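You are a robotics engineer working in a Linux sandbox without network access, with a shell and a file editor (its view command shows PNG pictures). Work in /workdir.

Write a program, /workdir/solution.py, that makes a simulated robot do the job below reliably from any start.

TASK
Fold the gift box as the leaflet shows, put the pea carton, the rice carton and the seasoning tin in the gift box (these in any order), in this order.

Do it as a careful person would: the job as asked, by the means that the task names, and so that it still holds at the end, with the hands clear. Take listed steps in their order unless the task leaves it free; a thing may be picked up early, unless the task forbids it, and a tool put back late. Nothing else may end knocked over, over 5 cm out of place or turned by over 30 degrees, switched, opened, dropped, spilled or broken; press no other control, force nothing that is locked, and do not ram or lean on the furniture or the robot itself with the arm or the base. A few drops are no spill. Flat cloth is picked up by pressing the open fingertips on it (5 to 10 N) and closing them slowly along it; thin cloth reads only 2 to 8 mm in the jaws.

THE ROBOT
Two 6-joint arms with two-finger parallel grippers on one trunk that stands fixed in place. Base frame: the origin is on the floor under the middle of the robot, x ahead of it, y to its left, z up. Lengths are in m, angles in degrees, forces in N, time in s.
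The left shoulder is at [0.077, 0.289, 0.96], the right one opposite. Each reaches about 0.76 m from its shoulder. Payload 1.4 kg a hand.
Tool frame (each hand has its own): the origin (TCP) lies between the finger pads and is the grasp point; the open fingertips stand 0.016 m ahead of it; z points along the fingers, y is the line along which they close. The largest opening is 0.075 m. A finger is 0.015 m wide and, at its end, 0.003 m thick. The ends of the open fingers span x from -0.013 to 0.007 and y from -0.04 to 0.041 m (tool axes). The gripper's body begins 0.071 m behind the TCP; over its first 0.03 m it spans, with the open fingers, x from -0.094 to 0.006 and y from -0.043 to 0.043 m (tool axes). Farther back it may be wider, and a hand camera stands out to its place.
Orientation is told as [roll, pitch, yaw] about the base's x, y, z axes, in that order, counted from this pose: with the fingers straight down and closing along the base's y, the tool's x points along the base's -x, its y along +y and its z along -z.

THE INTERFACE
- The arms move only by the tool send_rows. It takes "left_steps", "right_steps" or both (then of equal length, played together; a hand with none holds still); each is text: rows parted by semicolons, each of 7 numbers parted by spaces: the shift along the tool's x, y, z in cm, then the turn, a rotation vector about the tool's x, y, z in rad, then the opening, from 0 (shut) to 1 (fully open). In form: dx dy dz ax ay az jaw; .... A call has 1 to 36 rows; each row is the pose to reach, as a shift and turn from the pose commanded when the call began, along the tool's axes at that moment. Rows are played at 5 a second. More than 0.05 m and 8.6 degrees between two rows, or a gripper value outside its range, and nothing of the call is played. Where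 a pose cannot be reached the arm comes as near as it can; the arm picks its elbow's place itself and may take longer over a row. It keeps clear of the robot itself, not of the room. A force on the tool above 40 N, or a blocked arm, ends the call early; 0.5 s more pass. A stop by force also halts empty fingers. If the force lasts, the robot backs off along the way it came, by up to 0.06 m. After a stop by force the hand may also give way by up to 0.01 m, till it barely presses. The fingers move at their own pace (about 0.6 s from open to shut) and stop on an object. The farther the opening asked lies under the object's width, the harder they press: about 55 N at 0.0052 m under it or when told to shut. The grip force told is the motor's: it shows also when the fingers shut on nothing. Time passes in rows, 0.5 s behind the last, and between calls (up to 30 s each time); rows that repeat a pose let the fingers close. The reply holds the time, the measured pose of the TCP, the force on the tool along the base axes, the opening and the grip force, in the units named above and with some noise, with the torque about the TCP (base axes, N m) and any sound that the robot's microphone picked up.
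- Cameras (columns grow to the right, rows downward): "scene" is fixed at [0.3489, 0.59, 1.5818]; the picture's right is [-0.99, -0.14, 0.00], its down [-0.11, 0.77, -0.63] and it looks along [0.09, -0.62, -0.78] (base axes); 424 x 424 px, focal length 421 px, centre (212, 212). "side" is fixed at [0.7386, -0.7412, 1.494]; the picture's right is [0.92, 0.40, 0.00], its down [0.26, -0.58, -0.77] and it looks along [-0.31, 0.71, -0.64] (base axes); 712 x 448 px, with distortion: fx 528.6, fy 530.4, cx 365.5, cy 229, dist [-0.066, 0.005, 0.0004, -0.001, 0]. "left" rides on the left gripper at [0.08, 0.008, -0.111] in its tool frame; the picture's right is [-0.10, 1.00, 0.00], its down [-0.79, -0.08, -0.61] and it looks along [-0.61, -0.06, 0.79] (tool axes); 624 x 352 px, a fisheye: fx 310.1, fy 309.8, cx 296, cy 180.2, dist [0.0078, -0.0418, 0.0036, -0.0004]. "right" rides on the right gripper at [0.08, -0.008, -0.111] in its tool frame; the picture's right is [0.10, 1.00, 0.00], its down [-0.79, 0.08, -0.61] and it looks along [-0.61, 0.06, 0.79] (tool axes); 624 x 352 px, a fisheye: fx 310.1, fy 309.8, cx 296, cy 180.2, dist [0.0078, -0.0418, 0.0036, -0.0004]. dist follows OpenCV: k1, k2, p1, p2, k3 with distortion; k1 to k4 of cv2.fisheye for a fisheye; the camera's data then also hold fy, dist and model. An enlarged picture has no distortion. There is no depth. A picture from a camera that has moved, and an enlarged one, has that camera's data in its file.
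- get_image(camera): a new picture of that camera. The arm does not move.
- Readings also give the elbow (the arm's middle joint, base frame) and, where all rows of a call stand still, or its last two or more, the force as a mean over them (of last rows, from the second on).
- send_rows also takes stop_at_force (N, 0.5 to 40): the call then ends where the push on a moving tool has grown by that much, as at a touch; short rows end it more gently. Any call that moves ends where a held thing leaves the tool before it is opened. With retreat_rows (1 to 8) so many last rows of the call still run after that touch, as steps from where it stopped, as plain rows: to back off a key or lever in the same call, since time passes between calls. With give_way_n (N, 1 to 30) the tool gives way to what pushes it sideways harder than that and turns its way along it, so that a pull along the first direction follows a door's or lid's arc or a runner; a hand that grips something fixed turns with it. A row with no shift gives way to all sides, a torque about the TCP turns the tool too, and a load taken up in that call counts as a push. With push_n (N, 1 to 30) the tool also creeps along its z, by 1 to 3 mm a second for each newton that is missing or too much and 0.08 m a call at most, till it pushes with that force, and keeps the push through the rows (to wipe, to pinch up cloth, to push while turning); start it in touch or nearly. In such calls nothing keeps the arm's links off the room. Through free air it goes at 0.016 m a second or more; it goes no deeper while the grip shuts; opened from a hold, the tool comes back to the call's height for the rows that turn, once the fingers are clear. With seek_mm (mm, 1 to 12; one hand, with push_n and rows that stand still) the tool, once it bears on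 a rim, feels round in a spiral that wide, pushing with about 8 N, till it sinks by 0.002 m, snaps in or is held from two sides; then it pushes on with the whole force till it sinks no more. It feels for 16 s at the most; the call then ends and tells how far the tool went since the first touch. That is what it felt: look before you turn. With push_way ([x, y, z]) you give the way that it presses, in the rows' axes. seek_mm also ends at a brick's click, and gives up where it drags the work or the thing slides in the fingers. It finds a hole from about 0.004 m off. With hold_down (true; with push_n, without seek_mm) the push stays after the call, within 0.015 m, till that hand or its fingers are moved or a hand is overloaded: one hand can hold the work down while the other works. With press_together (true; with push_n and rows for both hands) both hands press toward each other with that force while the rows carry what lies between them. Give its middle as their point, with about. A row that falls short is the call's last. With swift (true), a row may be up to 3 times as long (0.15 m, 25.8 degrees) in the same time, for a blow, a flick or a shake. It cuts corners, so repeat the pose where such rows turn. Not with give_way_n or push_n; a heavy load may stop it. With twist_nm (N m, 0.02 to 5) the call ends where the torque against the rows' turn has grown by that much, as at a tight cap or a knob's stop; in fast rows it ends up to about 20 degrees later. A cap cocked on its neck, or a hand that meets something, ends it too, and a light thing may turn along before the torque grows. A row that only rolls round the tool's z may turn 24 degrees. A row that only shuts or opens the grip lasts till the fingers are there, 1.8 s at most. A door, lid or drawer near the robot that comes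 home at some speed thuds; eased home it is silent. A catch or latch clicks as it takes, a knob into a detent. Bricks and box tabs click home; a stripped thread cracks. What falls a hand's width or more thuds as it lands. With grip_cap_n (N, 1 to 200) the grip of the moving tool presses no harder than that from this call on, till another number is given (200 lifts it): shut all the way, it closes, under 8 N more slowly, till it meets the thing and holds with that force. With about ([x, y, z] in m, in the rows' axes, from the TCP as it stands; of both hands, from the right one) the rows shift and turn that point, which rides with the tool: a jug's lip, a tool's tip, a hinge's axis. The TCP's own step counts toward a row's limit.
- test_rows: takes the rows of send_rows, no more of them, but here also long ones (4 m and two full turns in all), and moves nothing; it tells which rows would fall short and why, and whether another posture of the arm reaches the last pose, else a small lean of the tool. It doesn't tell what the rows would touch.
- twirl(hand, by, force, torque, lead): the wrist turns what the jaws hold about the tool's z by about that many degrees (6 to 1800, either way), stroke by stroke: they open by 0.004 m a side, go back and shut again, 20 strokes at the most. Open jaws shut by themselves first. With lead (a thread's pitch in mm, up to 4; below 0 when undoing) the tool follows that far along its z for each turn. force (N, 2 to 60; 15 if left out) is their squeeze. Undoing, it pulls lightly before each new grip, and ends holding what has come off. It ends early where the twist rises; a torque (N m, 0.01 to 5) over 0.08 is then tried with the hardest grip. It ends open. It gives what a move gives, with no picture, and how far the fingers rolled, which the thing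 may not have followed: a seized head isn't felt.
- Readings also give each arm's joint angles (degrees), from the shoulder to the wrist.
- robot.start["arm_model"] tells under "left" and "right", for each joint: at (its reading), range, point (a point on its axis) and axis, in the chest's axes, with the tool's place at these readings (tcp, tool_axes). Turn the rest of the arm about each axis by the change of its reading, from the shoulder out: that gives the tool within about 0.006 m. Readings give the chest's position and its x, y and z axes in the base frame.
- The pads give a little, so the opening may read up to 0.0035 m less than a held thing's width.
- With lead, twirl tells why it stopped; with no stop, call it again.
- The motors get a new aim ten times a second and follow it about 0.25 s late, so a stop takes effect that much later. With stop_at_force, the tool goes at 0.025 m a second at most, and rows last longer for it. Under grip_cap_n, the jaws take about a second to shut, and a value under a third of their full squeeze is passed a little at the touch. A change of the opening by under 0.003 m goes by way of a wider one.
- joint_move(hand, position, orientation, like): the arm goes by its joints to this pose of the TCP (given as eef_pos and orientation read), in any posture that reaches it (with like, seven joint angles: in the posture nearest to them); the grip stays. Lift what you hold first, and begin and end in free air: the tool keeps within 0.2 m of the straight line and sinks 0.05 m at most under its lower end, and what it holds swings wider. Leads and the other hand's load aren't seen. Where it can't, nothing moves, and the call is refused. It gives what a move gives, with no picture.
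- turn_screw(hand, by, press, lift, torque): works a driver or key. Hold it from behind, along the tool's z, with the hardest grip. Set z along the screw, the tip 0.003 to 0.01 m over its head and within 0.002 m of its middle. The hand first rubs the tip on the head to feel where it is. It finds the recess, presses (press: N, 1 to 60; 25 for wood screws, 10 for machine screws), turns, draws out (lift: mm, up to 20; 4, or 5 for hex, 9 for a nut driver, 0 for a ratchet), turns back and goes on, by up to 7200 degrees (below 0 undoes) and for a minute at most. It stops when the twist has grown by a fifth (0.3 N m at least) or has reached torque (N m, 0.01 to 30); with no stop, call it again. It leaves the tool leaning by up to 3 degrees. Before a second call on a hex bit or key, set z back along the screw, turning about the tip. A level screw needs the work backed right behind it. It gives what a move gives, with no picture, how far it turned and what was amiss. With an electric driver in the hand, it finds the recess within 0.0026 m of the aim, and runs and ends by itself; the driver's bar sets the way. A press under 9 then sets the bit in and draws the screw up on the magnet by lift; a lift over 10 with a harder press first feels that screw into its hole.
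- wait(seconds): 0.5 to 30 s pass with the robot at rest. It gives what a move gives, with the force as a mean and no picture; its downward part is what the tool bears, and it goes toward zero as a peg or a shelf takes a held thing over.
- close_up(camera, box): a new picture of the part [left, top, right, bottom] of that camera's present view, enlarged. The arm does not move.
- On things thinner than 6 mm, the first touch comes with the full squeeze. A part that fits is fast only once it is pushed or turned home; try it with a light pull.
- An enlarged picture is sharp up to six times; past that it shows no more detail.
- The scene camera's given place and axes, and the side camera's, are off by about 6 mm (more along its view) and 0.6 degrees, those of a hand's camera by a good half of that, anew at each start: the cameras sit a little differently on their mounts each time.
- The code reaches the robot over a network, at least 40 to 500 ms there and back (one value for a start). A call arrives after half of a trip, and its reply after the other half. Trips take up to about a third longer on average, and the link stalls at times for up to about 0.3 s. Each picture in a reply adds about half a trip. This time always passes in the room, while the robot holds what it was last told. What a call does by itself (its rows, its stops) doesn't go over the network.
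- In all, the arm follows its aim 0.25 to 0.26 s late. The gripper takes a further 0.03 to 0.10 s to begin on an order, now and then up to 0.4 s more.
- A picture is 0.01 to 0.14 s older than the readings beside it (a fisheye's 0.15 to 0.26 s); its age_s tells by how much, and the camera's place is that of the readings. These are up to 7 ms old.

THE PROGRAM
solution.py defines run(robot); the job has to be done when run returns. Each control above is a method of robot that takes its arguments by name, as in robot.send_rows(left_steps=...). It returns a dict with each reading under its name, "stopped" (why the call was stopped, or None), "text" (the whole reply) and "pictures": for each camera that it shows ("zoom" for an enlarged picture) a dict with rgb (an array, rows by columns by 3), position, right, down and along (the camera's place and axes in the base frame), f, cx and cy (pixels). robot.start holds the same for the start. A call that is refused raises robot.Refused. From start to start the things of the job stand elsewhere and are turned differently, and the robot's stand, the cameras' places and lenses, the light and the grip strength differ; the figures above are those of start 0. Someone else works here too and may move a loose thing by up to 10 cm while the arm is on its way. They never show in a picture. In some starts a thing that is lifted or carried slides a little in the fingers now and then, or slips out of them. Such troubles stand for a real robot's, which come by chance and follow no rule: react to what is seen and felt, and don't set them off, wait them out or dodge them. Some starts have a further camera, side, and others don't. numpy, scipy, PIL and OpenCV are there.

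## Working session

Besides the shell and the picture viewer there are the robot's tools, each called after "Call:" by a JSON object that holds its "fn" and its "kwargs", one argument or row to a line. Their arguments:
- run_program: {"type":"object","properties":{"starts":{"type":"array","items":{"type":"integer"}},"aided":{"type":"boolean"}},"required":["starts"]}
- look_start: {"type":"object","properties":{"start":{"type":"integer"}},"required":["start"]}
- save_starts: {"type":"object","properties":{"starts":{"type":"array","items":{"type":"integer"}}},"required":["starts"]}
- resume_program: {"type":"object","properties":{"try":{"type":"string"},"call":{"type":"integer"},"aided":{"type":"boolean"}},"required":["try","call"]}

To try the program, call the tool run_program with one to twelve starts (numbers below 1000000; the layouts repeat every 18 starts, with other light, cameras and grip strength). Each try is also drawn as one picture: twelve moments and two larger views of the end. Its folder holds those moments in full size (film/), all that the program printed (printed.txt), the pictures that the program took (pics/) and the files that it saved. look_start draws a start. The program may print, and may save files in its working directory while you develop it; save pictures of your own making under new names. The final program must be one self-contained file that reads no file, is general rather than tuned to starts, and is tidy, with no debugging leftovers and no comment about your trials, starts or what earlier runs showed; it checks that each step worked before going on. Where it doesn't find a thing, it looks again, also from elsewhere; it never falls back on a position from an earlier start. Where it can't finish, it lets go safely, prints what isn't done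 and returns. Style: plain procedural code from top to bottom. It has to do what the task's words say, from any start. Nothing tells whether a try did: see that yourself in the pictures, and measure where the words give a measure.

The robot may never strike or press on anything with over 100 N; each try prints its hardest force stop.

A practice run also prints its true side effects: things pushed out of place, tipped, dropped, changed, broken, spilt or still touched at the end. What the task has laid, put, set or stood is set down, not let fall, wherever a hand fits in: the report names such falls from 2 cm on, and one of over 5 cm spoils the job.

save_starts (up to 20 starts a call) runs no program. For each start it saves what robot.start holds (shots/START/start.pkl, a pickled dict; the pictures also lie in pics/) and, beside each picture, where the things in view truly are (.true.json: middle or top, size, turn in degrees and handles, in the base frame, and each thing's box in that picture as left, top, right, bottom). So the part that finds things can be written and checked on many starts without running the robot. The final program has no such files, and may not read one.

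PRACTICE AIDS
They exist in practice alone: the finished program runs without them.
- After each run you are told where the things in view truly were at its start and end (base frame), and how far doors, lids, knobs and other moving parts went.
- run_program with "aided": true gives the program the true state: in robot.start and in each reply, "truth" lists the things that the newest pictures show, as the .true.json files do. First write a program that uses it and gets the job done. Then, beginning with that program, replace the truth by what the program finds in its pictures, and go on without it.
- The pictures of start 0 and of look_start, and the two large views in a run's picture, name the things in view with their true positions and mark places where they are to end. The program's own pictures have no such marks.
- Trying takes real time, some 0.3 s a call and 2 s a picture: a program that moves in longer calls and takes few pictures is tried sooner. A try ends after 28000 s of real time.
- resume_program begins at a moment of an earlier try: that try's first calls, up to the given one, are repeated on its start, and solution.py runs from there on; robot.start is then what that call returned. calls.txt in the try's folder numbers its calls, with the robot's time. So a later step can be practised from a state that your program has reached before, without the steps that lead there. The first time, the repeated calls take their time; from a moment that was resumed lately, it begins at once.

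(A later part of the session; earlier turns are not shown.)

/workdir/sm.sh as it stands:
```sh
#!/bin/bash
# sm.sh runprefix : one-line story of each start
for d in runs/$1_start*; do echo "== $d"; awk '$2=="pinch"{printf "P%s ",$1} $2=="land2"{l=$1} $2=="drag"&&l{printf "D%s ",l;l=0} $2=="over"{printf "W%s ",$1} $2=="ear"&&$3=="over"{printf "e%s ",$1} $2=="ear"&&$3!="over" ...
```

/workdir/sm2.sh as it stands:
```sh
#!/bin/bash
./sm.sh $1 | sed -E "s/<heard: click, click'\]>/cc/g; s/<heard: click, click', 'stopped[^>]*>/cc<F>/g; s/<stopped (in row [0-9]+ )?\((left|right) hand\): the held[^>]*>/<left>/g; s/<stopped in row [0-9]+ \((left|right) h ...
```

Call:
{"fn": "run_program", "kwargs": {
  "starts": [48,61,64,59,57,58,60,62],
  "aided": true
}}

```text
start 48: the program ran to its end; ended at 796 s after 461 calls; force stops 0; side effects: none; picture: runs/068_start48/film.png
truly, at the start (base frame, m): gift box middle [0.493, 0.263, 0.741], turned -70.0 degrees; pea carton middle [0.513, -0.199, 0.772], turned -61.0 degrees; gift box inside top [0.497, 0.265, 0.743], turned -70.0 degrees; rice carton middle [0.44, -0.24, 0.772], turned -61.0 degrees; seasoning tin middle [0.42, -0.118, 0.772], turned -151.0 degrees; gift box front wall middle [0.403, 0.231, 0.741], turned to 0.0 degrees (shut 90.0, open 0.0); gift box right front ear middle [0.451, 0.099, 0.741], turned to 0.0 degrees (shut 90.0, open 0.0); gift box right outer wall middle [0.54, 0.131, 0.741], turned to 0.0 degrees (shut 90.0, open 0.0); gift box left front ear middle [0.357, 0.364, 0.741], turned to 0.0 degrees (shut 90.0, open 0.0); gift box right wall top middle [0.55, 0.103, 0.741], turned to 0.0 degrees (shut 90.0, open 0.0); gift box right inner wall middle [0.56,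 0.076, 0.741], turned to 0.0 degrees (shut 90.0, open 0.0); gift box left outer wall middle [0.446, 0.395, 0.741], turned to 0.0 degrees (shut 90.0, open 0.0); gift box left wall top middle [0.436, 0.423, 0.741], turned to 0.0 degrees (shut 90.0, open 0.0); maple board middle [0.453, -0.178, 0.745], turned -151.0 degrees; gift box back wall middle [0.583, 0.295, 0.741], turned to 0.0 degrees (shut 90.0, open 0.0); gift box right back ear middle [0.629, 0.163, 0.741], turned to 0.0 degrees (shut 90.0, open 0.0)
truly, at the end (base frame, m): gift box middle [0.392, 0.115, 0.741], turned -36.0 degrees; pea carton middle [0.441, 0.08, 0.765], turned 55.0 degrees; gift box inside top [0.394, 0.118, 0.743], turned -36.0 degrees; rice carton middle [0.343, 0.152, 0.765], turned 55.0 degrees; seasoning tin middle [0.393, 0.109, 0.765], turned -123.0 degrees; maple board middle [0.453, -0.178, 0.745], turned -151.0 degrees; gift box left back ear middle [0.326, 0.212, 0.769], turned to 89.6 degrees (shut 90.0, open 0.0); gift box left wall top middle [0.302, 0.18, 0.795], turned to 88.9 degrees (shut 90.0, open 0.0); gift box left outer wall middle [0.3, 0.182, 0.768], turned to 89.5 degrees (shut 90.0, open 0.0); gift box left inner wall middle [0.306, 0.177, 0.769], turned to 90.3 degrees (shut 90.0, open 0.0); gift box back wall middle [0.433, 0.172, 0.768], turned to 86.2 degrees (shut 90.0, open 0.0); gift box left front ear middle [0.28, 0.149, 0.767], turned to 89.6 degrees (shut 90.0, open 0.0); gift box right front ear middle [0.459, 0.02, 0.767], turned to 89.6 degrees (shut 90.0, open 0.0); gift box front wall middle [0.352, 0.059, 0.768], turned to 90.5 degrees (shut 90.0, open 0.0); gift box right wall top middle [0.481, 0.05, 0.795], turned to 89.7 degrees (shut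 90.0, open 0.0); gift box right outer wall middle [0.484, 0.048, 0.768], turned to 89.5 degrees (shut 90.0, open 0.0)
truly, parts that move: gift box front wall turns from 90 (shut) to 0 (open) degrees: 0 at the start, -0.1 to 161.7 on the way, 90.5 at the end; gift box right front ear turns from 90 (shut) to 0 (open) degrees: 0 at the start, -74.8 to 154.9 on the way, 89.6 at the end; gift box right outer wall turns from 90 (shut) to 0 (open) degrees: 0 at the start, 0 to 90.5 on the way, 89.5 at the end; gift box left front ear turns from 90 (shut) to 0 (open) degrees: 0 at the start, -74.8 to 148.2 on the way, 89.6 at the end; gift box right wall top turns from 90 (shut) to 0 (open) degrees: 0 at the start, -0.1 to 99.2 on the way, 89.7 at the end; gift box right inner wall turns from 90 (shut) to 0 (open) degrees: 0 at the start, 0 to 109.5 on the way, 89.5 at the end; gift box left outer wall turns from 90 (shut) to 0 (open) degrees: 0 at the start, -1.7 to 90.5 on the way, 89.5 at the end; gift box left wall top turns from 90 (shut) to 0 (open) degrees: 0 at the start, 0 to 99.2 on the way, 88.9 at the end

start 61: the program ran to its end; ended at 660 s after 444 calls; force stops 0; side effects: none; picture: runs/068_start61/film.png
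truly, at the start (base frame, m): gift box middle [0.446, 0.097, 0.741], turned 69.0 degrees; pea carton middle [0.464, -0.302, 0.772], turned -176.0 degrees; gift box inside top [0.442, 0.098, 0.743], turned 69.0 degrees; rice carton middle [0.458, -0.219, 0.772], turned -176.0 degrees; seasoning tin middle [0.577, -0.252, 0.772], turned 94.0 degrees; gift box left back ear middle [0.307, 0.0, 0.741], turned to 0.0 degrees (shut 90.0, open 0.0); gift box back wall middle [0.357, 0.132, 0.741], turned to 0.0 degrees (shut 90.0, open 0.0); gift box left outer wall middle [0.395, -0.034, 0.741], turned to 0.0 degrees (shut 90.0, open 0.0); gift box left wall top middle [0.384, -0.061, 0.741], turned to 0.0 degrees (shut 90.0, open 0.0); gift box left inner wall middle [0.374, -0.089, 0.741], turned to 0.0 degrees (shut 90.0, open 0.0); maple board middle [0.509, -0.257, 0.745], turned 94.0 degrees; gift box left front ear middle [0.483, -0.069, 0.741], turned to 0.0 degrees (shut 90.0, open 0.0); gift box right back ear middle [0.409, 0.262, 0.741], turned to 0.0 degrees (shut 90.0, open 0.0); gift box front wall middle [0.535, 0.062, 0.741], turned to 0.0 degrees (shut 90.0, open 0.0); gift box right outer wall middle [0.497, 0.227, 0.741], turned to 0.0 degrees (shut 90.0, open 0.0); gift box right wall top middle [0.508, 0.255, 0.741], turned to 0.0 degrees (shut 90.0, open 0.0)
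truly, at the end (base frame, m): gift box middle [0.401, 0.074, 0.741], turned -35.0 degrees; pea carton middle [0.45, 0.038, 0.765], turned -124.0 degrees; gift box inside top [0.403, 0.077, 0.743], turned -35.0 degrees; rice carton middle [0.352, 0.108, 0.765], turned -124.0 degrees; seasoning tin middle [0.398, 0.076, 0.765], turned 59.0 degrees; maple board middle [0.509, -0.257, 0.745], turned 94.0 degrees; gift box left back ear middle [0.333, 0.169, 0.769], turned to 89.6 degrees (shut 90.0, open 0.0); gift box left wall top middle [0.31, 0.136, 0.795], turned to 87.9 degrees (shut 90.0, open 0.0); gift box left outer wall middle [0.307, 0.138, 0.768], turned to 89.4 degrees (shut 90.0, open 0.0); gift box left inner wall middle [0.313, 0.134, 0.769], turned to 91.4 degrees (shut 90.0, open 0.0); gift box right front ear middle [0.47, -0.02, 0.767], turned to 89.6 degrees (shut 90.0, open 0.0); gift box back wall middle [0.441, 0.132, 0.768], turned to 86.1 degrees (shut 90.0, open 0.0); gift box front wall middle [0.362, 0.017, 0.768], turned to 90.0 degrees (shut 90.0, open 0.0); gift box left front ear middle [0.288, 0.105, 0.767], turned to 89.6 degrees (shut 90.0, open 0.0); gift box right wall top middle [0.492, 0.011, 0.795], turned to 89.8 degrees (shut 90.0, open 0.0); gift box right outer wall middle [0.494, 0.009, 0.768], turned to 89.4 degrees (shut 90.0, open 0.0)
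truly, parts that move: gift box left back ear turns from 90 (shut) to 0 (open) degrees: 0 at the start, -4.7 to 149.1 on the way, 89.6 at the end; gift box back wall turns from 90 (shut) to 0 (open) degrees: 0 at the start, -0.1 to 138 on the way, 86.1 at the end; gift box left outer wall turns from 90 (shut) to 0 (open) degrees: 0 at the start, -1.9 to 90.6 on the way, 89.4 at the end; gift box left wall top turns from 90 (shut) to 0 (open) degrees: 0 at the start, 0 to 99.3 on the way, 87.9 at the end; gift box left inner wall turns from 90 (shut) to 0 (open) degrees: 0 at the start, 0 to 109.1 on the way, 91.4 at the end; gift box left front ear turns from 90 (shut) to 0 (open) degrees: 0 at the start, -61.5 to 148.3 on the way, 89.6 at the end; gift box right back ear turns from 90 (shut) to 0 (open) degrees: 0 at the start, -4.7 to 153.9 on the way, 89.6 at the end; gift box front wall turns from 90 (shut) to 0 (open) degrees: 0 at the start, 0 to 157.4 on the way, 90 at the end

start 64: the program ran to its end; ended at 733 s after 424 calls; force stops 0; side effects: none; picture: runs/068_start64/film.png
truly, at the start (base frame, m): gift box middle [0.432, 0.185, 0.741], turned -105.0 degrees; pea carton middle [0.536, -0.172, 0.772], turned -31.0 degrees; gift box inside top [0.436, 0.184, 0.743], turned -105.0 degrees; rice carton middle [0.492, -0.244, 0.772], turned -31.0 degrees; seasoning tin middle [0.415, -0.148, 0.772], turned -121.0 degrees; gift box right front ear middle [0.304, 0.074, 0.741], turned to 0.0 degrees (shut 90.0, open 0.0); gift box front wall middle [0.34, 0.21, 0.741], turned to 0.0 degrees (shut 90.0, open 0.0); gift box right outer wall middle [0.396, 0.05, 0.741], turned to 0.0 degrees (shut 90.0, open 0.0); gift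 box right wall top middle [0.388, 0.021, 0.741], turned to 0.0 degrees (shut 90.0, open 0.0); gift box right inner wall middle [0.38, -0.007, 0.741], turned to 0.0 degrees (shut 90.0, open 0.0); gift box right back ear middle [0.487, 0.025, 0.741], turned to 0.0 degrees (shut 90.0, open 0.0); gift box back wall middle [0.524, 0.16, 0.741], turned to 0.0 degrees (shut 90.0, open 0.0); gift box left front ear middle [0.377, 0.346, 0.741], turned to 0.0 degrees (shut 90.0, open 0.0); gift box left outer wall middle [0.468, 0.321, 0.741], turned to 0.0 degrees (shut 90.0, open 0.0); gift box left wall top middle [0.476, 0.349, 0.741], turned to 0.0 degrees (shut 90.0, open 0.0); gift box left back ear middle [0.56, 0.297, 0.741], turned to 0.0 degrees (shut 90.0, open 0.0)
truly, at the end (base frame, m): gift box middle [0.412, 0.087, 0.741], turned 150.0 degrees; pea carton middle [0.463, 0.047, 0.765], turned 60.0 degrees; gift box inside top [0.41, 0.083, 0.743], turned 150.0 degrees; rice carton middle [0.361, 0.109, 0.765], turned 59.0 degrees; seasoning tin middle [0.423, 0.08, 0.765], turned 77.0 degrees; maple board middle [0.473, -0.183, 0.745], turned -121.0 degrees; gift box right front ear middle [0.337, 0.176, 0.769], turned to 89.6 degrees (shut 90.0, open 0.0); gift box right wall top middle [0.317, 0.142, 0.795], turned to 88.1 degrees (shut 90.0, open 0.0); gift box right outer wall middle [0.314, 0.143, 0.768], turned to 89.5 degrees (shut 90.0, open 0.0); gift box right inner wall middle [0.32, 0.14, 0.769], turned to 91.1 degrees (shut 90.0, open 0.0); gift box front wall middle [0.447, 0.148, 0.768], turned to 86.0 degrees (shut 90.0, open 0.0); gift box right back ear middle [0.298, 0.109, 0.766], turned to 89.6 degrees (shut 90.0, open 0.0); gift box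 back wall middle [0.378, 0.027, 0.768], turned to 90.9 degrees (shut 90.0, open 0.0); gift box left back ear middle [0.488, -0.001, 0.766], turned to 89.6 degrees (shut 90.0, open 0.0); gift box left wall top middle [0.507, 0.031, 0.795], turned to 85.4 degrees (shut 90.0, open 0.0); gift box left inner wall middle [0.504, 0.033, 0.769], turned to 93.8 degrees (shut 90.0, open 0.0)
truly, parts that move: gift box right front ear turns from 90 (shut) to 0 (open) degrees: 0 at the start, -8.6 to 148.6 on the way, 89.6 at the end; gift box front wall turns from 90 (shut) to 0 (open) degrees: 0 at the start, 0 to 140.5 on the way, 86 at the end; gift box right outer wall turns from 90 (shut) to 0 (open) degrees: 0 at the start, -1.9 to 90.6 on the way, 89.5 at the end; gift box right wall top turns from 90 (shut) to 0 (open) degrees: 0 at the start, 0 to 99.4 on the way, 88.1 at the end; gift box right inner wall turns from 90 (shut) to 0 (open) degrees: 0 at the start, 0 to 113.1 on the way, 91.1 at the end; gift box right back ear turns from 90 (shut) to 0 (open) degrees: 0 at the start, -54.4 to 145.4 on the way, 89.6 at the end; gift box back wall turns from 90 (shut) to 0 (open) degrees: 0 at the start, 0 to 155.3 on the way, 90.9 at the end; gift box left front ear turns from 90 (shut) to 0 (open) degrees: 0 at the start, -8.6 to 149.1 on the way, 89.6 at the end

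start 59: the program ran to its end; ended at 795 s after 421 calls; force stops 0; side effects: none; picture: runs/068_start59/film.png
truly, at the start (base frame, m): gift box middle [0.507, 0.171, 0.741], turned -94.0 degrees; pea carton middle [0.514, -0.19, 0.772], turned 3.0 degrees; gift box inside top [0.511, 0.171, 0.743], turned -94.0 degrees; rice carton middle [0.519, -0.274, 0.772], turned 3.0 degrees; seasoning tin middle [0.401, -0.239, 0.772], turned -87.0 degrees; gift box right front ear middle [0.404, 0.037, 0.741], turned to 0.0 degrees (shut 90.0, open 0.0); gift box front wall middle [0.412, 0.178, 0.741], turned to 0.0 degrees (shut 90.0, open 0.0); gift box right outer wall middle [0.498, 0.032, 0.741], turned to 0.0 degrees (shut 90.0, open 0.0); gift box right wall top middle [0.496, 0.002, 0.741], turned to 0.0 degrees (shut 90.0, open 0.0); gift box right inner wall middle [0.494, -0.028, 0.741], turned to 0.0 degrees (shut 90.0, open 0.0); gift box left front ear middle [0.422, 0.318, 0.741], turned to 0.0 degrees (shut 90.0, open 0.0); gift box left outer wall middle [0.516, 0.311, 0.741], turned to 0.0 degrees (shut 90.0, open 0.0); gift box right back ear middle [0.592, 0.025, 0.741], turned to 0.0 degrees (shut 90.0, open 0.0); gift box back wall middle [0.603, 0.165, 0.741], turned to 0.0 degrees (shut 90.0, open 0.0); gift box left wall top middle [0.518, 0.341, 0.741], turned to 0.0 degrees (shut 90.0, open 0.0); maple board middle [0.469, -0.235, 0.745], turned -87.0 degrees
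truly, at the end (base frame, m): gift box middle [0.346, 0.303, 0.741], turned 178.0 degrees; pea carton middle [0.514, -0.19, 0.772], turned 3.0 degrees; gift box inside top [0.346, 0.299, 0.743], turned 178.0 degrees; rice carton middle [0.519, -0.274, 0.772], turned 3.0 degrees; seasoning tin middle [0.401, -0.239, 0.772], turned -87.0 degrees; gift box front wall middle [0.348, 0.399, 0.742], turned to 0.1 degrees (shut 90.0, open 0.0); gift box right front ear middle [0.208, 0.401, 0.742], turned to 0.2 degrees (shut 90.0, open 0.0); maple board middle [0.469, -0.235, 0.745], turned -87.0 degrees; gift box left front ear middle [0.489, 0.393, 0.742], turned to 0.6 degrees (shut 90.0, open 0.0); gift box back wall middle [0.344, 0.233, 0.768], turned to 88.8 degrees (shut 90.0, open 0.0); gift box right outer wall middle [0.206, 0.307, 0.741], turned to -0.6 degrees (shut 90.0, open 0.0); gift box right wall top middle [0.176, 0.308, 0.741], turned to -0.1 degrees (shut 90.0, open 0.0); gift box left outer wall middle [0.486, 0.299, 0.742], turned to 0.1 degrees (shut 90.0, open 0.0); gift box right back ear middle [0.207, 0.222, 0.766], turned to -30.0 degrees (shut 90.0, open 0.0); gift box right inner wall middle [0.147, 0.309, 0.741], turned to -0.0 degrees (shut 90.0, open 0.0); gift box left wall top middle [0.516, 0.298, 0.742], turned to 0.0 degrees (shut 90.0, open 0.0)
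truly, parts that move: gift box right front ear turns from 90 (shut) to 0 (open) degrees: 0 at the start, 0 to 0.4 on the way, 0.2 at the end; gift box front wall turns from 90 (shut) to 0 (open) degrees: 0 at the start, -0.2 to 0.6 on the way, 0.1 at the end; gift box right outer wall turns from 90 (shut) to 0 (open) degrees: 0 at the start, -2 to 0.1 on the way, -0.6 at the end; gift box right wall top turns from 90 (shut) to 0 (open) degrees: 0 at the start, -0.1 to 0 on the way, -0.1 at the end; gift box right inner wall turns from 90 (shut) to 0 (open) degrees: 0 at the start, 0 to 0 on the way, -0 at the end; gift box left front ear turns from 90 (shut) to 0 (open) degrees: 0 at the start, -0.1 to 0.6 on the way, 0.6 at the end; gift box left outer wall turns from 90 (shut) to 0 (open) degrees: 0 at the start, 0 to 0.4 on the way, 0.1 at the end; gift box right back ear turns from 90 (shut) to 0 (open) degrees: 0 at the start, -59.1 to 0 on the way, -30 at the end
Stopped: a long wall does not stay up. Not done: the folding of the box, the pea carton, the rice carton, the seasoning tin.

start 57: the program ran to its end; ended at 659 s after 439 calls; force stops 0; side effects: none; picture: runs/068_start57/film.png
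truly, at the start (base frame, m): gift box middle [0.391, 0.289, 0.741], turned 118.0 degrees; pea carton middle [0.395, -0.123, 0.772], turned 123.0 degrees; gift box inside top [0.388, 0.287, 0.743], turned 118.0 degrees; rice carton middle [0.465, -0.077, 0.772], turned 123.0 degrees; seasoning tin middle [0.494, -0.197, 0.772], turned 33.0 degrees; gift box back wall middle [0.306, 0.244, 0.741], turned to 0.0 degrees (shut 90.0, open 0.0); gift box left back ear middle [0.373, 0.12, 0.741], turned to 0.0 degrees (shut 90.0, open 0.0); gift box left outer wall middle [0.456, 0.165, 0.741], turned to 0.0 degrees (shut 90.0, open 0.0); gift box right back ear middle [0.242, 0.37, 0.741], turned to 0.0 degrees (shut 90.0, open 0.0); gift box left wall top middle [0.47, 0.138, 0.741], turned to 0.0 degrees (shut 90.0, open 0.0); gift box right outer wall middle [0.326, 0.413, 0.741], turned to 0.0 degrees (shut 90.0, open 0.0); gift box front wall middle [0.476, 0.333, 0.741], turned to 0.0 degrees (shut 90.0, open 0.0); gift box left inner wall middle [0.483, 0.112, 0.741], turned to 0.0 degrees (shut 90.0, open 0.0); gift box right wall top middle [0.312, 0.439, 0.741], turned to 0.0 degrees (shut 90.0, open 0.0); gift box left front ear middle [0.54, 0.208, 0.741], turned to 0.0 degrees (shut 90.0, open 0.0); gift box right inner wall middle [0.299, 0.465, 0.741], turned to 0.0 degrees (shut 90.0, open 0.0)
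truly, at the end (base frame, m): gift box middle [0.349, 0.133, 0.741], turned 149.0 degrees; pea carton middle [0.398, 0.097, 0.765], turned -121.0 degrees; gift box inside top [0.347, 0.13, 0.743], turned 149.0 degrees; rice carton middle [0.3, 0.166, 0.765], turned -122.0 degrees; seasoning tin middle [0.359, 0.128, 0.765], turned 77.0 degrees; gift box right front ear middle [0.274, 0.223, 0.766], turned to 89.6 degrees (shut 90.0, open 0.0); gift box right wall top middle [0.255, 0.191, 0.795], turned to 89.1 degrees (shut 90.0, open 0.0); maple board middle [0.457, -0.14, 0.745], turned 33.0 degrees; gift box front wall middle [0.384, 0.192, 0.768], turned to 91.3 degrees (shut 90.0, open 0.0); gift box right outer wall middle [0.252, 0.192, 0.768], turned to 89.5 degrees (shut 90.0, open 0.0); gift box right inner wall middle [0.258, 0.189, 0.769], turned to 90.1 degrees (shut 90.0, open 0.0); gift box right back ear middle [0.235, 0.157, 0.768], turned to 89.6 degrees (shut 90.0, open 0.0); gift box left front ear middle [0.462, 0.108, 0.766], turned to 89.6 degrees (shut 90.0, open 0.0); gift box back wall middle [0.313, 0.074, 0.768], turned to 88.6 degrees (shut 90.0, open 0.0); gift box left wall top middle [0.443, 0.076, 0.795], turned to 86.9 degrees (shut 90.0, open 0.0); gift box left back ear middle [0.423, 0.043, 0.768], turned to 89.6 degrees (shut 90.0, open 0.0)
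truly, parts that move: gift box back wall turns from 90 (shut) to 0 (open) degrees: 0 at the start, 0 to 153.8 on the way, 88.6 at the end; gift box left back ear turns from 90 (shut) to 0 (open) degrees: 0 at the start, -49.5 to 140.5 on the way, 89.6 at the end; gift box left outer wall turns from 90 (shut) to 0 (open) degrees: 0 at the start, 0 to 90.7 on the way, 89.5 at the end; gift box right back ear turns from 90 (shut) to 0 (open) degrees: 0 at the start, -49.5 to 145 on the way, 89.6 at the end; gift box left wall top turns from 90 (shut) to 0 (open) degrees: 0 at the start, 0 to 98.3 on the way, 86.9 at the end; gift box right outer wall turns from 90 (shut) to 0 (open) degrees: 0 at the start, -1.9 to 90.5 on the way, 89.5 at the end; gift box front wall turns from 90 (shut) to 0 (open) degrees: 0 at the start, -0.1 to 141.3 on the way, 91.3 at the end; gift box left inner wall turns from 90 (shut) to 0 (open) degrees: 0 at the start, -0.1 to 111.9 on the way, 92.3 at the end

start 58: the program ran to its end; ended at 799 s after 540 calls; force stops 1, the hardest at 40 N; side effects: none; picture: runs/068_start58/film.png
truly, at the start (base frame, m): gift box middle [0.367, 0.31, 0.741], turned -110.0 degrees; pea carton middle [0.379, -0.203, 0.772], turned -60.0 degrees; gift box inside top [0.371, 0.309, 0.743], turned -110.0 degrees; rice carton middle [0.307, -0.246, 0.772], turned -60.0 degrees; seasoning tin middle [0.284, -0.124, 0.772], turned -150.0 degrees; gift box right outer wall middle [0.319, 0.179, 0.741], turned to 0.0 degrees (shut 90.0, open 0.0); gift box right wall top middle [0.309, 0.151, 0.741], turned to 0.0 degrees (shut 90.0, open 0.0); gift box right back ear middle [0.407, 0.146, 0.741], turned to 0.0 degrees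 (shut 90.0, open 0.0); gift box right inner wall middle [0.299, 0.123, 0.741], turned to 0.0 degrees (shut 90.0, open 0.0); maple board middle [0.319, -0.183, 0.745], turned -150.0 degrees; gift box right front ear middle [0.23, 0.21, 0.741], turned to 0.0 degrees (shut 90.0, open 0.0); gift box back wall middle [0.457, 0.278, 0.741], turned to 0.0 degrees (shut 90.0, open 0.0); gift box front wall middle [0.277, 0.343, 0.741], turned to 0.0 degrees (shut 90.0, open 0.0); gift box left outer wall middle [0.415, 0.442, 0.741], turned to 0.0 degrees (shut 90.0, open 0.0); gift box left back ear middle [0.504, 0.41, 0.741], turned to 0.0 degrees (shut 90.0, open 0.0); gift box left front ear middle [0.326, 0.475, 0.741], turned to 0.0 degrees (shut 90.0, open 0.0)
truly, at the end (base frame, m): gift box middle [0.349, 0.076, 0.741], turned 144.0 degrees; pea carton middle [0.4, 0.041, 0.765], turned 54.0 degrees; gift box inside top [0.347, 0.072, 0.743], turned 144.0 degrees; rice carton middle [0.309, 0.105, 0.765], turned 54.0 degrees; seasoning tin middle [0.349, 0.077, 0.765], turned 22.0 degrees; maple board middle [0.319, -0.183, 0.745], turned -150.0 degrees; gift box right wall top middle [0.26, 0.141, 0.795], turned to 87.6 degrees (shut 90.0, open 0.0); gift box left back ear middle [0.415, -0.021, 0.768], turned to 89.6 degrees (shut 90.0, open 0.0); gift box right outer wall middle [0.258, 0.143, 0.768], turned to 89.5 degrees (shut 90.0, open 0.0); gift box right inner wall middle [0.264, 0.139, 0.769], turned to 91.6 degrees (shut 90.0, open 0.0); gift box front wall middle [0.39, 0.131, 0.768], turned to 90.6 degrees (shut 90.0, open 0.0); gift box left wall top middle [0.438, 0.01, 0.795], turned to 85.0 degrees (shut 90.0, open 0.0); gift box back wall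 middle [0.308, 0.019, 0.768], turned to 87.5 degrees (shut 90.0, open 0.0); gift box left outer wall middle [0.441, 0.008, 0.768], turned to 89.5 degrees (shut 90.0, open 0.0); gift box left inner wall middle [0.435, 0.013, 0.769], turned to 94.2 degrees (shut 90.0, open 0.0); gift box right back ear middle [0.237, 0.109, 0.768], turned to 89.6 degrees (shut 90.0, open 0.0)
truly, parts that move: gift box right outer wall turns from 90 (shut) to 0 (open) degrees: 0 at the start, 0 to 90.5 on the way, 89.5 at the end; gift box right wall top turns from 90 (shut) to 0 (open) degrees: 0 at the start, -0.2 to 99.5 on the way, 87.6 at the end; gift box right back ear turns from 90 (shut) to 0 (open) degrees: 0 at the start, -66.8 to 148.1 on the way, 89.6 at the end; gift box right inner wall turns from 90 (shut) to 0 (open) degrees: 0 at the start, 0 to 110.1 on the way, 91.6 at the end; gift box right front ear turns from 90 (shut) to 0 (open) degrees: 0 at the start, -4.4 to 157.2 on the way, 89.6 at the end; gift box back wall turns from 90 (shut) to 0 (open) degrees: 0 at the start, 0 to 159.2 on the way, 87.5 at the end; gift box front wall turns from 90 (shut) to 0 (open) degrees: 0 at the start, 0 to 137.8 on the way, 90.6 at the end; gift box left outer wall turns from 90 (shut) to 0 (open) degrees: 0 at the start, 0 to 90.9 on the way, 89.5 at the end

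start 60: the program ran to its end; ended at 736 s after 434 calls; force stops 1, the hardest at 40 N; side effects: none; picture: runs/068_start60/film.png
truly, at the start (base frame, m): gift box middle [0.413, 0.098, 0.741], turned 82.0 degrees; pea carton middle [0.437, -0.361, 0.772], turned -174.0 degrees; gift box inside top [0.409, 0.098, 0.743], turned 82.0 degrees; rice carton middle [0.428, -0.278, 0.772], turned -174.0 degrees; seasoning tin middle [0.548, -0.307, 0.772], turned 96.0 degrees; gift box back wall middle [0.318, 0.111, 0.741], turned to 0.0 degrees (shut 90.0, open 0.0); gift box left back ear middle [0.3, -0.028, 0.741], turned to 0.0 degrees (shut 90.0, open 0.0); gift box left outer wall middle [0.393, -0.041, 0.741], turned to 0.0 degrees (shut 90.0, open 0.0); gift box right back ear middle [0.339, 0.25, 0.741], turned to 0.0 degrees (shut 90.0, open 0.0); gift box left wall top middle [0.389, -0.07, 0.741], turned to 0.0 degrees (shut 90.0, open 0.0); gift box left inner wall middle [0.385, -0.099, 0.741], turned to 0.0 degrees (shut 90.0, open 0.0); gift box right outer wall middle [0.432, 0.236, 0.741], turned to 0.0 degrees (shut 90.0, open 0.0); gift box front wall middle [0.507, 0.084, 0.741], turned to 0.0 degrees (shut 90.0, open 0.0); gift box right wall top middle [0.436, 0.266, 0.741], turned to 0.0 degrees (shut 90.0, open 0.0); gift box left front ear middle [0.486, -0.055, 0.741], turned to 0.0 degrees (shut 90.0, open 0.0); gift box right inner wall middle [0.441, 0.295, 0.741], turned to 0.0 degrees (shut 90.0, open 0.0)
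truly, at the end (base frame, m): gift box middle [0.345, 0.077, 0.741], turned -37.0 degrees; pea carton middle [0.393, 0.044, 0.765], turned -126.0 degrees; gift box inside top [0.347, 0.08, 0.743], turned -37.0 degrees; rice carton middle [0.3, 0.12, 0.765], turned -127.0 degrees; seasoning tin middle [0.34, 0.081, 0.765], turned -5.0 degrees; maple board middle [0.48, -0.314, 0.745], turned 96.0 degrees; gift box left back ear middle [0.281, 0.174, 0.766], turned to 89.6 degrees (shut 90.0, open 0.0); gift box left wall top middle [0.257, 0.144, 0.795], turned to 88.5 degrees (shut 90.0, open 0.0); gift box left outer wall middle [0.255, 0.146, 0.768], turned to 89.5 degrees (shut 90.0, open 0.0); gift box right front ear middle [0.409, -0.02, 0.767], turned to 89.6 degrees (shut 90.0, open 0.0); gift box left inner wall middle [0.26, 0.142, 0.769], turned to 90.7 degrees (shut 90.0, open 0.0); gift box back wall middle [0.387, 0.131, 0.768], turned to 90.6 degrees (shut 90.0, open 0.0); gift box right wall top middle [0.432, 0.01, 0.795], turned to 90.0 degrees (shut 90.0, open 0.0); gift box front wall middle [0.303, 0.022, 0.768], turned to 89.6 degrees (shut 90.0, open 0.0); gift box right outer wall middle [0.435, 0.008, 0.768], turned to 89.5 degrees (shut 90.0, open 0.0); gift box left front ear middle [0.234, 0.113, 0.767], turned to 89.6 degrees (shut 90.0, open 0.0)
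truly, parts that move: gift box back wall turns from 90 (shut) to 0 (open) degrees: 0 at the start, 0 to 138.4 on the way, 90.6 at the end; gift box left back ear turns from 90 (shut) to 0 (open) degrees: 0 at the start, -5.2 to 152.8 on the way, 89.6 at the end; gift box left outer wall turns from 90 (shut) to 0 (open) degrees: 0 at the start, 0 to 90.6 on the way, 89.5 at the end; gift box right back ear turns from 90 (shut) to 0 (open) degrees: 0 at the start, -5.2 to 160.7 on the way, 89.6 at the end; gift box left wall top turns from 90 (shut) to 0 (open) degrees: 0 at the start, 0 to 99 on the way, 88.5 at the end; gift box left inner wall turns from 90 (shut) to 0 (open) degrees: 0 at the start, 0 to 109.7 on the way, 90.7 at the end; gift box right outer wall turns from 90 (shut) to 0 (open) degrees: 0 at the start, 0 to 90.6 on the way, 89.5 at the end; gift box front wall turns from 90 (shut) to 0 (open) degrees: 0 at the start, -0.2 to 156.1 on the way, 89.6 at the end

start 62: the program ran to its end; ended at 743 s after 435 calls; force stops 0; side effects: none; picture: runs/068_start62/film.png
truly, at the start (base frame, m): gift box middle [0.4, 0.224, 0.741], turned 118.0 degrees; pea carton middle [0.612, -0.22, 0.772], turned -55.0 degrees; gift box inside top [0.396, 0.223, 0.743], turned 118.0 degrees; rice carton middle [0.543, -0.268, 0.772], turned -55.0 degrees; seasoning tin middle [0.511, -0.149, 0.772], turned -145.0 degrees; gift box back wall middle [0.315, 0.18, 0.741], turned to 0.0 degrees (shut 90.0, open 0.0); gift box left back ear middle [0.382, 0.056, 0.741], turned to 0.0 degrees (shut 90.0, open 0.0); gift box right back ear middle [0.25, 0.305, 0.741], turned to 0.0 degrees (shut 90.0, open 0.0); gift box left outer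 wall middle [0.465, 0.101, 0.741], turned to 0.0 degrees (shut 90.0, open 0.0); gift box left wall top middle [0.479, 0.074, 0.741], turned to 0.0 degrees (shut 90.0, open 0.0); gift box left inner wall middle [0.493, 0.048, 0.741], turned to 0.0 degrees (shut 90.0, open 0.0); gift box right outer wall middle [0.334, 0.348, 0.741], turned to 0.0 degrees (shut 90.0, open 0.0); gift box right wall top middle [0.32, 0.375, 0.741], turned to 0.0 degrees (shut 90.0, open 0.0); gift box front wall middle [0.484, 0.269, 0.741], turned to 0.0 degrees (shut 90.0, open 0.0); gift box right inner wall middle [0.306, 0.401, 0.741], turned to 0.0 degrees (shut 90.0, open 0.0); gift box left front ear middle [0.549, 0.144, 0.741], turned to 0.0 degrees (shut 90.0, open 0.0)
truly, at the end (base frame, m): gift box middle [0.344, 0.081, 0.741], turned 144.0 degrees; pea carton middle [0.397, 0.042, 0.765], turned 53.0 degrees; gift box inside top [0.342, 0.078, 0.743], turned 144.0 degrees; rice carton middle [0.3, 0.119, 0.765], turned 54.0 degrees; seasoning tin middle [0.34, 0.082, 0.765], turned 84.0 degrees; gift box right front ear middle [0.277, 0.176, 0.767], turned to 89.6 degrees (shut 90.0, open 0.0); maple board middle [0.55, -0.205, 0.745], turned -145.0 degrees; gift box right wall top middle [0.255, 0.145, 0.795], turned to 87.7 degrees (shut 90.0, open 0.0); gift box right outer wall middle [0.252, 0.147, 0.768], turned to 89.5 degrees (shut 90.0, open 0.0); gift box right inner wall middle [0.258, 0.143, 0.769], turned to 91.5 degrees (shut 90.0, open 0.0); gift box front wall middle [0.385, 0.137, 0.768], turned to 89.5 degrees (shut 90.0, open 0.0); gift box left back ear middle [0.412, -0.014, 0.766], turned to 89.6 degrees (shut 90.0, open 0.0); gift box left wall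 top middle [0.434, 0.017, 0.795], turned to 88.3 degrees (shut 90.0, open 0.0); gift box back wall middle [0.304, 0.025, 0.768], turned to 91.2 degrees (shut 90.0, open 0.0); gift box right back ear middle [0.233, 0.115, 0.766], turned to 89.6 degrees (shut 90.0, open 0.0); gift box left outer wall middle [0.436, 0.015, 0.768], turned to 89.5 degrees (shut 90.0, open 0.0)
truly, parts that move: gift box back wall turns from 90 (shut) to 0 (open) degrees: 0 at the start, 0 to 151.3 on the way, 91.2 at the end; gift box left back ear turns from 90 (shut) to 0 (open) degrees: 0 at the start, -48.6 to 158 on the way, 89.6 at the end; gift box right back ear turns from 90 (shut) to 0 (open) degrees: 0 at the start, -41.6 to 147.1 on the way, 89.6 at the end; gift box left outer wall turns from 90 (shut) to 0 (open) degrees: 0 at the start, 0 to 90.5 on the way, 89.5 at the end; gift box left wall top turns from 90 (shut) to 0 (open) degrees: 0 at the start, 0 to 99.5 on the way, 88.3 at the end; gift box left inner wall turns from 90 (shut) to 0 (open) degrees: 0 at the start, 0 to 109.9 on the way, 91 at the end; gift box right outer wall turns from 90 (shut) to 0 (open) degrees: 0 at the start, 0 to 90.5 on the way, 89.5 at the end; gift box right wall top turns from 90 (shut) to 0 (open) degrees: 0 at the start, -0.1 to 99.9 on the way, 87.7 at the end
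```

```bash
cd /workdir; ./sm2.sh 068; cut -c1-220 runs/068_start59/log.txt | sed -n 1,90p
```

```text
48D D D P W P L W C L ge ge C ge ge U <left> <left> Q cc p T C U Q cc p T C G down-6.6 G down-6.7 G L down-1.9 OK 
57L D D P W P W C ge ge C ge ge U Q p cc p T C U Q cc p T L C G down-7.2 G down-4.2 G L down2.5 OK 
58D D P L W P P W C ge ge C ge ge U <left> Q cc<F> p T C U Q cc p T C G down-8.3 G down-3.5 L L   [ 719 TROUBLE pack: the seasoning tin could not be gripped ] L L G down5.6 OK 
59L D D D P L W P P P P P P P   [ 318 TROUBLE raise_wall: a long wall does not stay up ] P P C P P P P P   [ 496 TROUBLE raise_wall: a long wall does not stay up ] P P P P P   [ 624 TROUBLE raise_wall: the left hand missed the wall ] P P P P P P P   [ 784 TROUBLE raise_wall: a long wall does not stay up ]   [ 790 GAVE UP a long wall does not stay up] 
60L L D D P W P W C ge ge C ge ge U <left> <left> Q cc<F> p T C U Q cc p T L C G down-3.2 G down-3.2 G L down2.5 OK 
61L D D P W P W C ge ge C ge ge U <left> <left> <left> Q cc p T C U Q cc p T L C G down-5.1 G down-4.1 G down-6.8 OK 
62D D P W P L W C ge ge C ge ge U <left> <left> <left> Q p cc p T C U <left> <left> Q cc p T C G down-3.0 G down-6.1 G down0.9 OK 
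64D D P W P W C ge ge C ge ge U Q cc p T C U Q cc p T C G down-4.1 G down-3.5 G L down-3.0 OK 

   3 fit1 197/0.000 d[  9.  -10.2   1.4   0.3  -1.    0.5] sd[0.9 2.1 2. ] 
  10 fit2 119/0.000 d[ 3.2 13.8 -2.4  1.2  0.7  0.1] sd[2.5 3.2 3.4] 
  12 edge 290 leaflet 685 blank 385 642
  12 good3 seas match 0.00
  14 mount right [-2.7 -5.2  0.5] [-0.  -0.2  0.   0.1]
  18 good4 pea  match 0.97 at [ 516.7 -190.6  766.1] yaw 2 err [ 2.7 -0.6 -5.9] -1
  18 good5 seas match 0.98 at [ 401.9 -236.   760.9] yaw -3 err [  0.9   3.  -11.1] 84
  18 good6 rice match 0.13 at [ 527.7 -286.1  755.4] yaw 10 err [  8.7 -12.1 -16.6] 7
  18 leaned [  0. -10.   0.] [ 477.2 -210.   959.8]
  22 good7 rice match 0.98 at [ 521.2 -273.1  765.6] yaw 1 err [ 2.2  0.9 -6.4] -2
  24 bench [395. 235.]
  27 fit8 203/0.000 d[ -4.7 -11.7  -1.7   0.2  -0.3  -0.2] sd[0.3 0.6 1.2] 
  34 land2 | l tip [-95.3 127.8   3. ] lean -0.1 F [-0. -0. 16.] o74.9 g0 | box [507, 171, 742] h86 t0 
  36 drag | l tip [-99.6 123.8   3.9] lean 0.2 F [ 1. -7. 16.] o74.2 g0 | box [482, 192, 741] h73 t0 
  38 drag | l tip [-96.7 131.    3.5] lean 0.6 F [ 1. -7. 13.] o74.9 g0 | box [468, 218, 741] h61 t0 
  40 drag | l tip [-94.2 132.1   3.5] lean 0.7 F [ 2. -6. 13.] o74.9 g0 | box [448, 235, 742] h49 t0 
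  41 drag | l tip [-87.9 131.9   3.5] lean 0.7 F [ 2. -6. 16.] o74.9 g0 | box [432, 246, 742] h39 t0 
  43 drag | l tip [-77.4 130.9   2.5] lean 0.4 F [-3.  1. 16.] o74.9 g0 | box [417, 253, 742] h32 t0 
  45 drag | l tip [-77.9 130.4   2.4] lean -0.1 F [-0.  3. 18.] o74.6 g0 | box [417, 253, 742] h32 t0 
  52 fit9 16/0.115 d[ 17.4 -16.3   2.9  -1.1  -1.7   3.4] sd[8.3 5.8 2.1] 
  54 fit10 150/0.000 d[ 6.4 -6.1  1.9  0.3 -0.4 -0.2] sd[1.4 1.2 0.6] 
  58 fit11 160/0.000 d[ 4.7 -1.7 -1.7 -0.3  0.3 -0.2] sd[1.5 2.6 0.5] 
  62 fit12 165/0.000 d[-4.2  3.4  0.6  0.4 -0.   0.3] sd[0.6 0.7 1.7] 
  70 land2 | l tip [-93.2 126.3   1.8] lean -0.4 F [ 1. -0. 16.] o74.9 g0 | box [417, 253, 742] h32 t0 
  72 drag | l tip [-99.6 124.8   4. ] lean -0.5 F [ 1. -5. 15.] o74.6 g0 | box [409, 263, 742] h27 t0 
  74 drag | l tip [-96.2 119.8   1. ] lean -1.3 F [-5.  6. 16.] o74.9 g0 | box [388, 273, 741] h18 t0 
  82 fit13 163/0.000 d[ 38.2 -41.5   2.5  -0.2  -0.8  17.7] sd[1.4 0.8 0.4] 
  85 fit14 146/0.000 d[ 3.7 -1.7 -1.  -0.2  0.3 -0.1] sd[1.9 2.4 0.6] 
  90 fit15 115/0.000 d[ 7.5 14.7 -0.1  0.3  0.9  0.3] sd[2.2 1.7 1.6] 
  98 land2 | l tip [-95.7 125.8   0.3] lean 0.2 F [-1. -1. 16.] o74.9 g0 | box [386, 273, 742] h18 t0 
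 100 drag | l tip [-93.9 123.8   2.5] lean 0.8 F [-3.  2. 16.] o74.6 g0 | box [358, 291, 742] h7 t0 
 101 drag | l tip [-94.1 125.6   3.4] lean 0.4 F [-2.  4. 15.] o74.6 g0 | box [355, 292, 742] h6 t0 
 108 fit16 142/0.000 d[  7.8 -13.9   3.2  -0.9  -0.2   5.2] sd[2.6 2.9 0.5] 
 112 fit17 135/0.000 d[ 1.  -4.   0.1 -0.2 -0.7  0.6] sd[3.2 1.6 1.9] w+ -1~3(0) w- 0~2(-0)
 120 land2 | l tip [ 90.2 -22.6  -0.4] lean 2.3 F [ 0.  0. 24.] o74.9 g0 | box [355, 292, 741] h6 t0 
 126 pinch | l tip [ 89.6 -22.7   1.5] lean 2.6 F [-0.  0. 25.] o64.0 g14 | box [356, 288, 741] h6 t0 
 128    tilt | l tip [ 75.9 -24.1  17.2] lean -36.4 F [ 5. -1. 24.] o56.3 g8 | box [356, 289, 741] h5 t0 w+=48
 135 fit18 124/0.000 d[ 1.7 -1.3  0.6  0.4  0.  -0.3] sd[3.4 1.6 1.7] w+ 19~3(20) w- 0~2(0)
 135 leaned [-10.   0.   0.] [349.9 127.8 805.3]
 140 astride | l tip [106.7 -26.   16.2] lean 45.0 F [5. 1. 3.] o30.4 g0 | box [356, 292, 741] h5 t0 w+=20
 143 gripped | l tip [ 89.7 -26.9  32.9] lean 47.1 F [-0.  1.  0.] o1.9 g59 | box [357, 298, 742] h4 t0 w+=40
 148 over | l tip [ 29.8 -35.1  16. ] lean -63.0 F [ 1. -1. 30.] o3.2 g60 | box [354, 287, 741] h6 t0 e+-=-16 e++=-16 E-=-2 w+=147
 156 held | l tip [ 27.6 -35.3   9. ] lean -62.9 F [-4. -1. 23.] o2.2 g60 | box [354, 286, 741] h7 t0 e+-=-59 e++=-59 E-=-2 w+=157
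 167 fit19 127/0.000 d[ 0.1 -7.4  0.4  0.3  0.2  0.1] sd[2.4 1.9 1.5] w+ 91~1(91) w- 0~2(0)
 171 fit20 112/0.000 d[ 2.5  1.8 -1.1  0.2  0.4  0.2] sd[2.2 1.4 1.6] w- 1~3(0) w+ 90~1(91)
 179 land2 | l tip [-91.8 -29.2   3. ] lean -0.2 F [ 4.  0. 23.] o74.6 g0 | box [356, 282, 742] h6 t0 e+-=-31 e++=-31 E-=-2 w+=91
 185 pinch | l tip [-97.9 -28.9   1.6] lean 0.2 F [ 0.  0. 24.] o53.4 g8 | box [356, 282, 741] h6 t0 e+-=-31 e++=-31 E-=-2 w+=91
 187    tilt | l tip [-71.1 -26.6   6.2] lean 36.4 F [ 0.  2. 23.] o9.6 g0 | box [356, 282, 741] h6 t0 e+-=-31 e++=-31 w+=91
 195 fit21 113/0.000 d[ 0.1  1.9 -2.1 -0.4 -0.   0.1] sd[2.2 1.5 1.6] w- 6~4(0) w+ 90~1(91)
 202 land2 | l tip [-90.5 -28.5   3.7] lean 0.1 F [ 4.  1. 23.] o74.6 g0 | box [356, 283, 742] h6 t0 e+-=-31 e++=-31 w+=90
 209 pinch | l tip [-96.4 -27.8   1.6] lean 0.7 F [-0. -1. 24.] o30.1 g9 | box [356, 283, 741] h6 t0 e+-=-31 e++=-31 w+=90
 216 fit22 112/0.000 d[-0.6  2.6 -2.2  0.   0.1 -0.6] sd[2.1 1.4 1.7] w- 6~3(0) w+ 90~2(90)
 224 land2 | l tip [-90.9 -28.1   4. ] lean 0.1 F [ 4.  1. 22.] o74.6 g0 | box [355, 287, 742] h5 t0 e+-=-31 e++=-31 w+=90
 230 pinch | l tip [-95.7 -26.9   1.3] lean 0.7 F [-1.  2. 24.] o25.0 g8 | box [355, 286, 741] h5 t0 e+-=-31 e++=-31 w+=90
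 237 fit23 109/0.000 d[-4.7 13.4 -2.2  0.4 -0.2 -1. ] sd[2.  1.5 1.5] w- 10~5(-0) w+ 90~1(90)
 245 land2 | l tip [-90.6 -22.3   3.9] lean 0.1 F [ 3. -0. 22.] o74.6 g0 | box [352, 302, 742] h4 t0 e+-=-31 e++=-31 w+=90
 251 pinch | l tip [-95.1 -21.3   1.8] lean 0.4 F [ 0. -0. 22.] o28.5 g8 | box [353, 301, 741] h4 t0 e+-=-31 e++=-31 w+=90
 258 fit24 109/0.000 d[-2.8 10.8 -1.9  0.2 -0.1 -0.9] sd[2.5 1.5 1.5] w- 9~5(-0) w+ 90~1(90)
 266 land2 | l tip [-90.6 -19.4   3.9] lean -0.0 F [ 3.  1. 23.] o74.6 g0 | box [351, 312, 742] h3 t0 e+-=-31 e++=-30 w+=90
 272 pinch | l tip [-93.6 -18.3   1.5] lean 0.2 F [-0.  0. 22.] o30.4 g7 | box [351, 311, 742] h3 t0 e+-=-31 e++=-30 w+=90
 279 fit25 108/0.000 d[ 1.3 -0.4 -2.1 -0.1  0.3 -0.3] sd[2.6 1.4 1.6] w- 5~4(0) w+ 90~2(90)
 287 land2 | l tip [-91.  -21.9   3.7] lean -0.3 F [ 4.  1. 23.] o74.6 g0 | box [351, 311, 742] h3 t0 e+-=-30 e++=-30 w+=90
 293 pinch | l tip [-96.8 -20.1   1.5] lean 0.2 F [-0. -1. 24.] o23.4 g8 | box [351, 310, 741] h3 t0 e+-=-30 e++=-30 w+=90
 300 fit26 108/0.000 d[-3.4 10.9 -2.3  0.3 -0.3 -0.6] sd[2.4 1.5 1.4] w- 12~6(-0) w+ 90~1(90)
 308 land2 | l tip [-89.9 -17.5   4.1] lean -0.4 F [ 4.  0. 23.] o74.6 g0 | box [349, 323, 742] h2 t0 e+-=-30 e++=-30 w+=90
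 313 pinch | l tip [-93.6 -16.5   1.4] lean 0.1 F [-0. -1. 24.] o28.5 g8 | box [349, 322, 741] h2 t0 e+-=-30 e++=-30 w+=90
 318 TROUBLE raise_wall: a long wall does not stay up | l tip [-88.  -20.5  72.3] lean -0.7 F [-1. -0. -0.] o74.9 g0 | r tip [616.  -61.6 203.5] lean -0.2 F [ 0. -0.  0.] o74.9 g0 | box [346, 339, 742] h1 t0 e+-=-30 e++=
 327 fit27 114/0.000 d[-3.3 15.9 -1.4  0.3  0.1 -1.4] sd[2.6 1.5 1.5] w- 6~4(-0) w+ 90~1(90)
 335 land2 | l tip [-90.7 -13.8   3.3] lean -0.4 F [ 2.  1. 24.] o74.6 g0 | box [346, 339, 741] h1 t0 e+-=-30 e++=-30 w+=90
 341 pinch | l tip [-94.7 -12.8   1.8] lean -0.2 F [-0.  0. 23.] o28.5 g8 | box [347, 338, 742] h1 t0 e+-=-30 e++=-30 w+=90
 348 fit28 104/0.000 d[-1.4  8.5 -1.4 -0.2  0.1 -0.5] sd[3.2 1.5 1.5] w- 9~4(0) w+ 90~1(90)
 356 land2 | l tip [-89.4 -13.8   3.3] lean -0.4 F [ 4.  0. 23.] o74.6 g0 | box [346, 347, 742] h0 t0 e+-=-30 e++=-30 w+=90
 362 pinch | l tip [-92.8 -12.2   1.3] lean 0.0 F [ 1. -1. 23.] o29.1 g7 | box [346, 346, 741] h0 t0 e+-=-30 e++=-30 w+=90
 367 carry s 1 twist -1 room 53
 370 fit29 125/0.000 d[ 3.2 -2.7 -3.  -0.3 -0.2 -0.2] sd[2.8 2.1 1.6] w+ 90~1(90) w- 7~3(0)
 377 take | l tip [68.5 -0.5 27.5] lean 0.1 F [ 0. -0. -1.] o1.9 g58 | box [346, 341, 742] h0 t0 e+-=-30 e++=-30 w+=89
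 380 carried | l tip [67.9 -0.1 27.7] lean 0.1 F [-1. -2.  1.] o1.9 g58 | box [345, 309, 742] h0 t0 e+-=-30 e++=-30 w+=89
 389 fit30 118/0.000 d[-8.  -5.1  0.   0.2 -1.1  1. ] sd[2.6 2.8 1.8] 
 392 fit31 110/0.000 d[ 4.4  4.4  1.9  0.2  0.9 -0.6] sd[3.3 1.4 1.6] w- 2~3(0) w+ 90~2(89)
 400 land2 | l tip [-90.9 -12.1   2.3] lean -0.4 F [ 3. -0. 24.] o74.6 g0 | box [345, 309, 742] h-0 t0 e+-=-30 e++=-30 w+=89
 406 pinch | l tip [-94.3 -11.6   1.4] lean -0.3 F [-1. -1. 24.] o31.7 g6 | box [345, 308, 742] h-0 t0 e+-=-30 e++=-30 w+=89
 413 fit32 106/0.000 d[-0.1 10.9 -2.  -0.3  0.2 -1.3] sd[3.2 1.4 1.5] w- 9~5(-0) w+ 89~2(89)
 421 land2 | l tip [-90.5 -12.9   3.6] lean -0.1 F [ 3.  1. 24.] o74.6 g0 | box [344, 321, 742] h-1 t0 e+-=-30 e++=-30 w+=89
 427 pinch | l tip [-94.  -11.    1.9] lean 0.2 F [-0.  1. 29.] o26.9 g13 | box [344, 320, 741] h-1 t0 e+-=-30 e++=-30 w+=89
 435 fit33 105/0.000 d[-0.4 -0.  -1.2 -0.3  0.2 -0.2] sd[3.6 1.5 1.7] w- 6~4(0) w+ 89~2(89)
 443 land2 | l tip [-90.9 -13.    3. ] lean -0.2 F [ 4.  0. 24.] o74.2 g0 | box [343, 320, 742] h-1 t0 e+-=-30 e++=-30 w+=89
 449 pinch | l tip [-96.6 -11.    1.5] lean 0.4 F [-1. -2. 24.] o19.2 g9 | box [344, 318, 741] h-1 t0 e+-=-30 e++?-30 w+=89
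 456 fit34 105/0.000 d[ 0.1  9.9 -1.3  0.2 -0.1 -0.8] sd[3.2 1.4 1.6] w- 7~4(0) w+ 89~2(89)
 464 land2 | l tip [-90.6 -11.4   2.9] lean -0.0 F [ 3. -1. 23.] o74.6 g0 | box [343, 330, 742] h-2 t0 e+-=-30 e++=-30 w+=89
 470 pinch | l tip [-94.3  -9.7   1.8] lean 0.3 F [-1.  1. 23.] o26.9 g8 | box [343, 330, 741] h-2 t0 e+-=-30 e++=-30 w+=89
```

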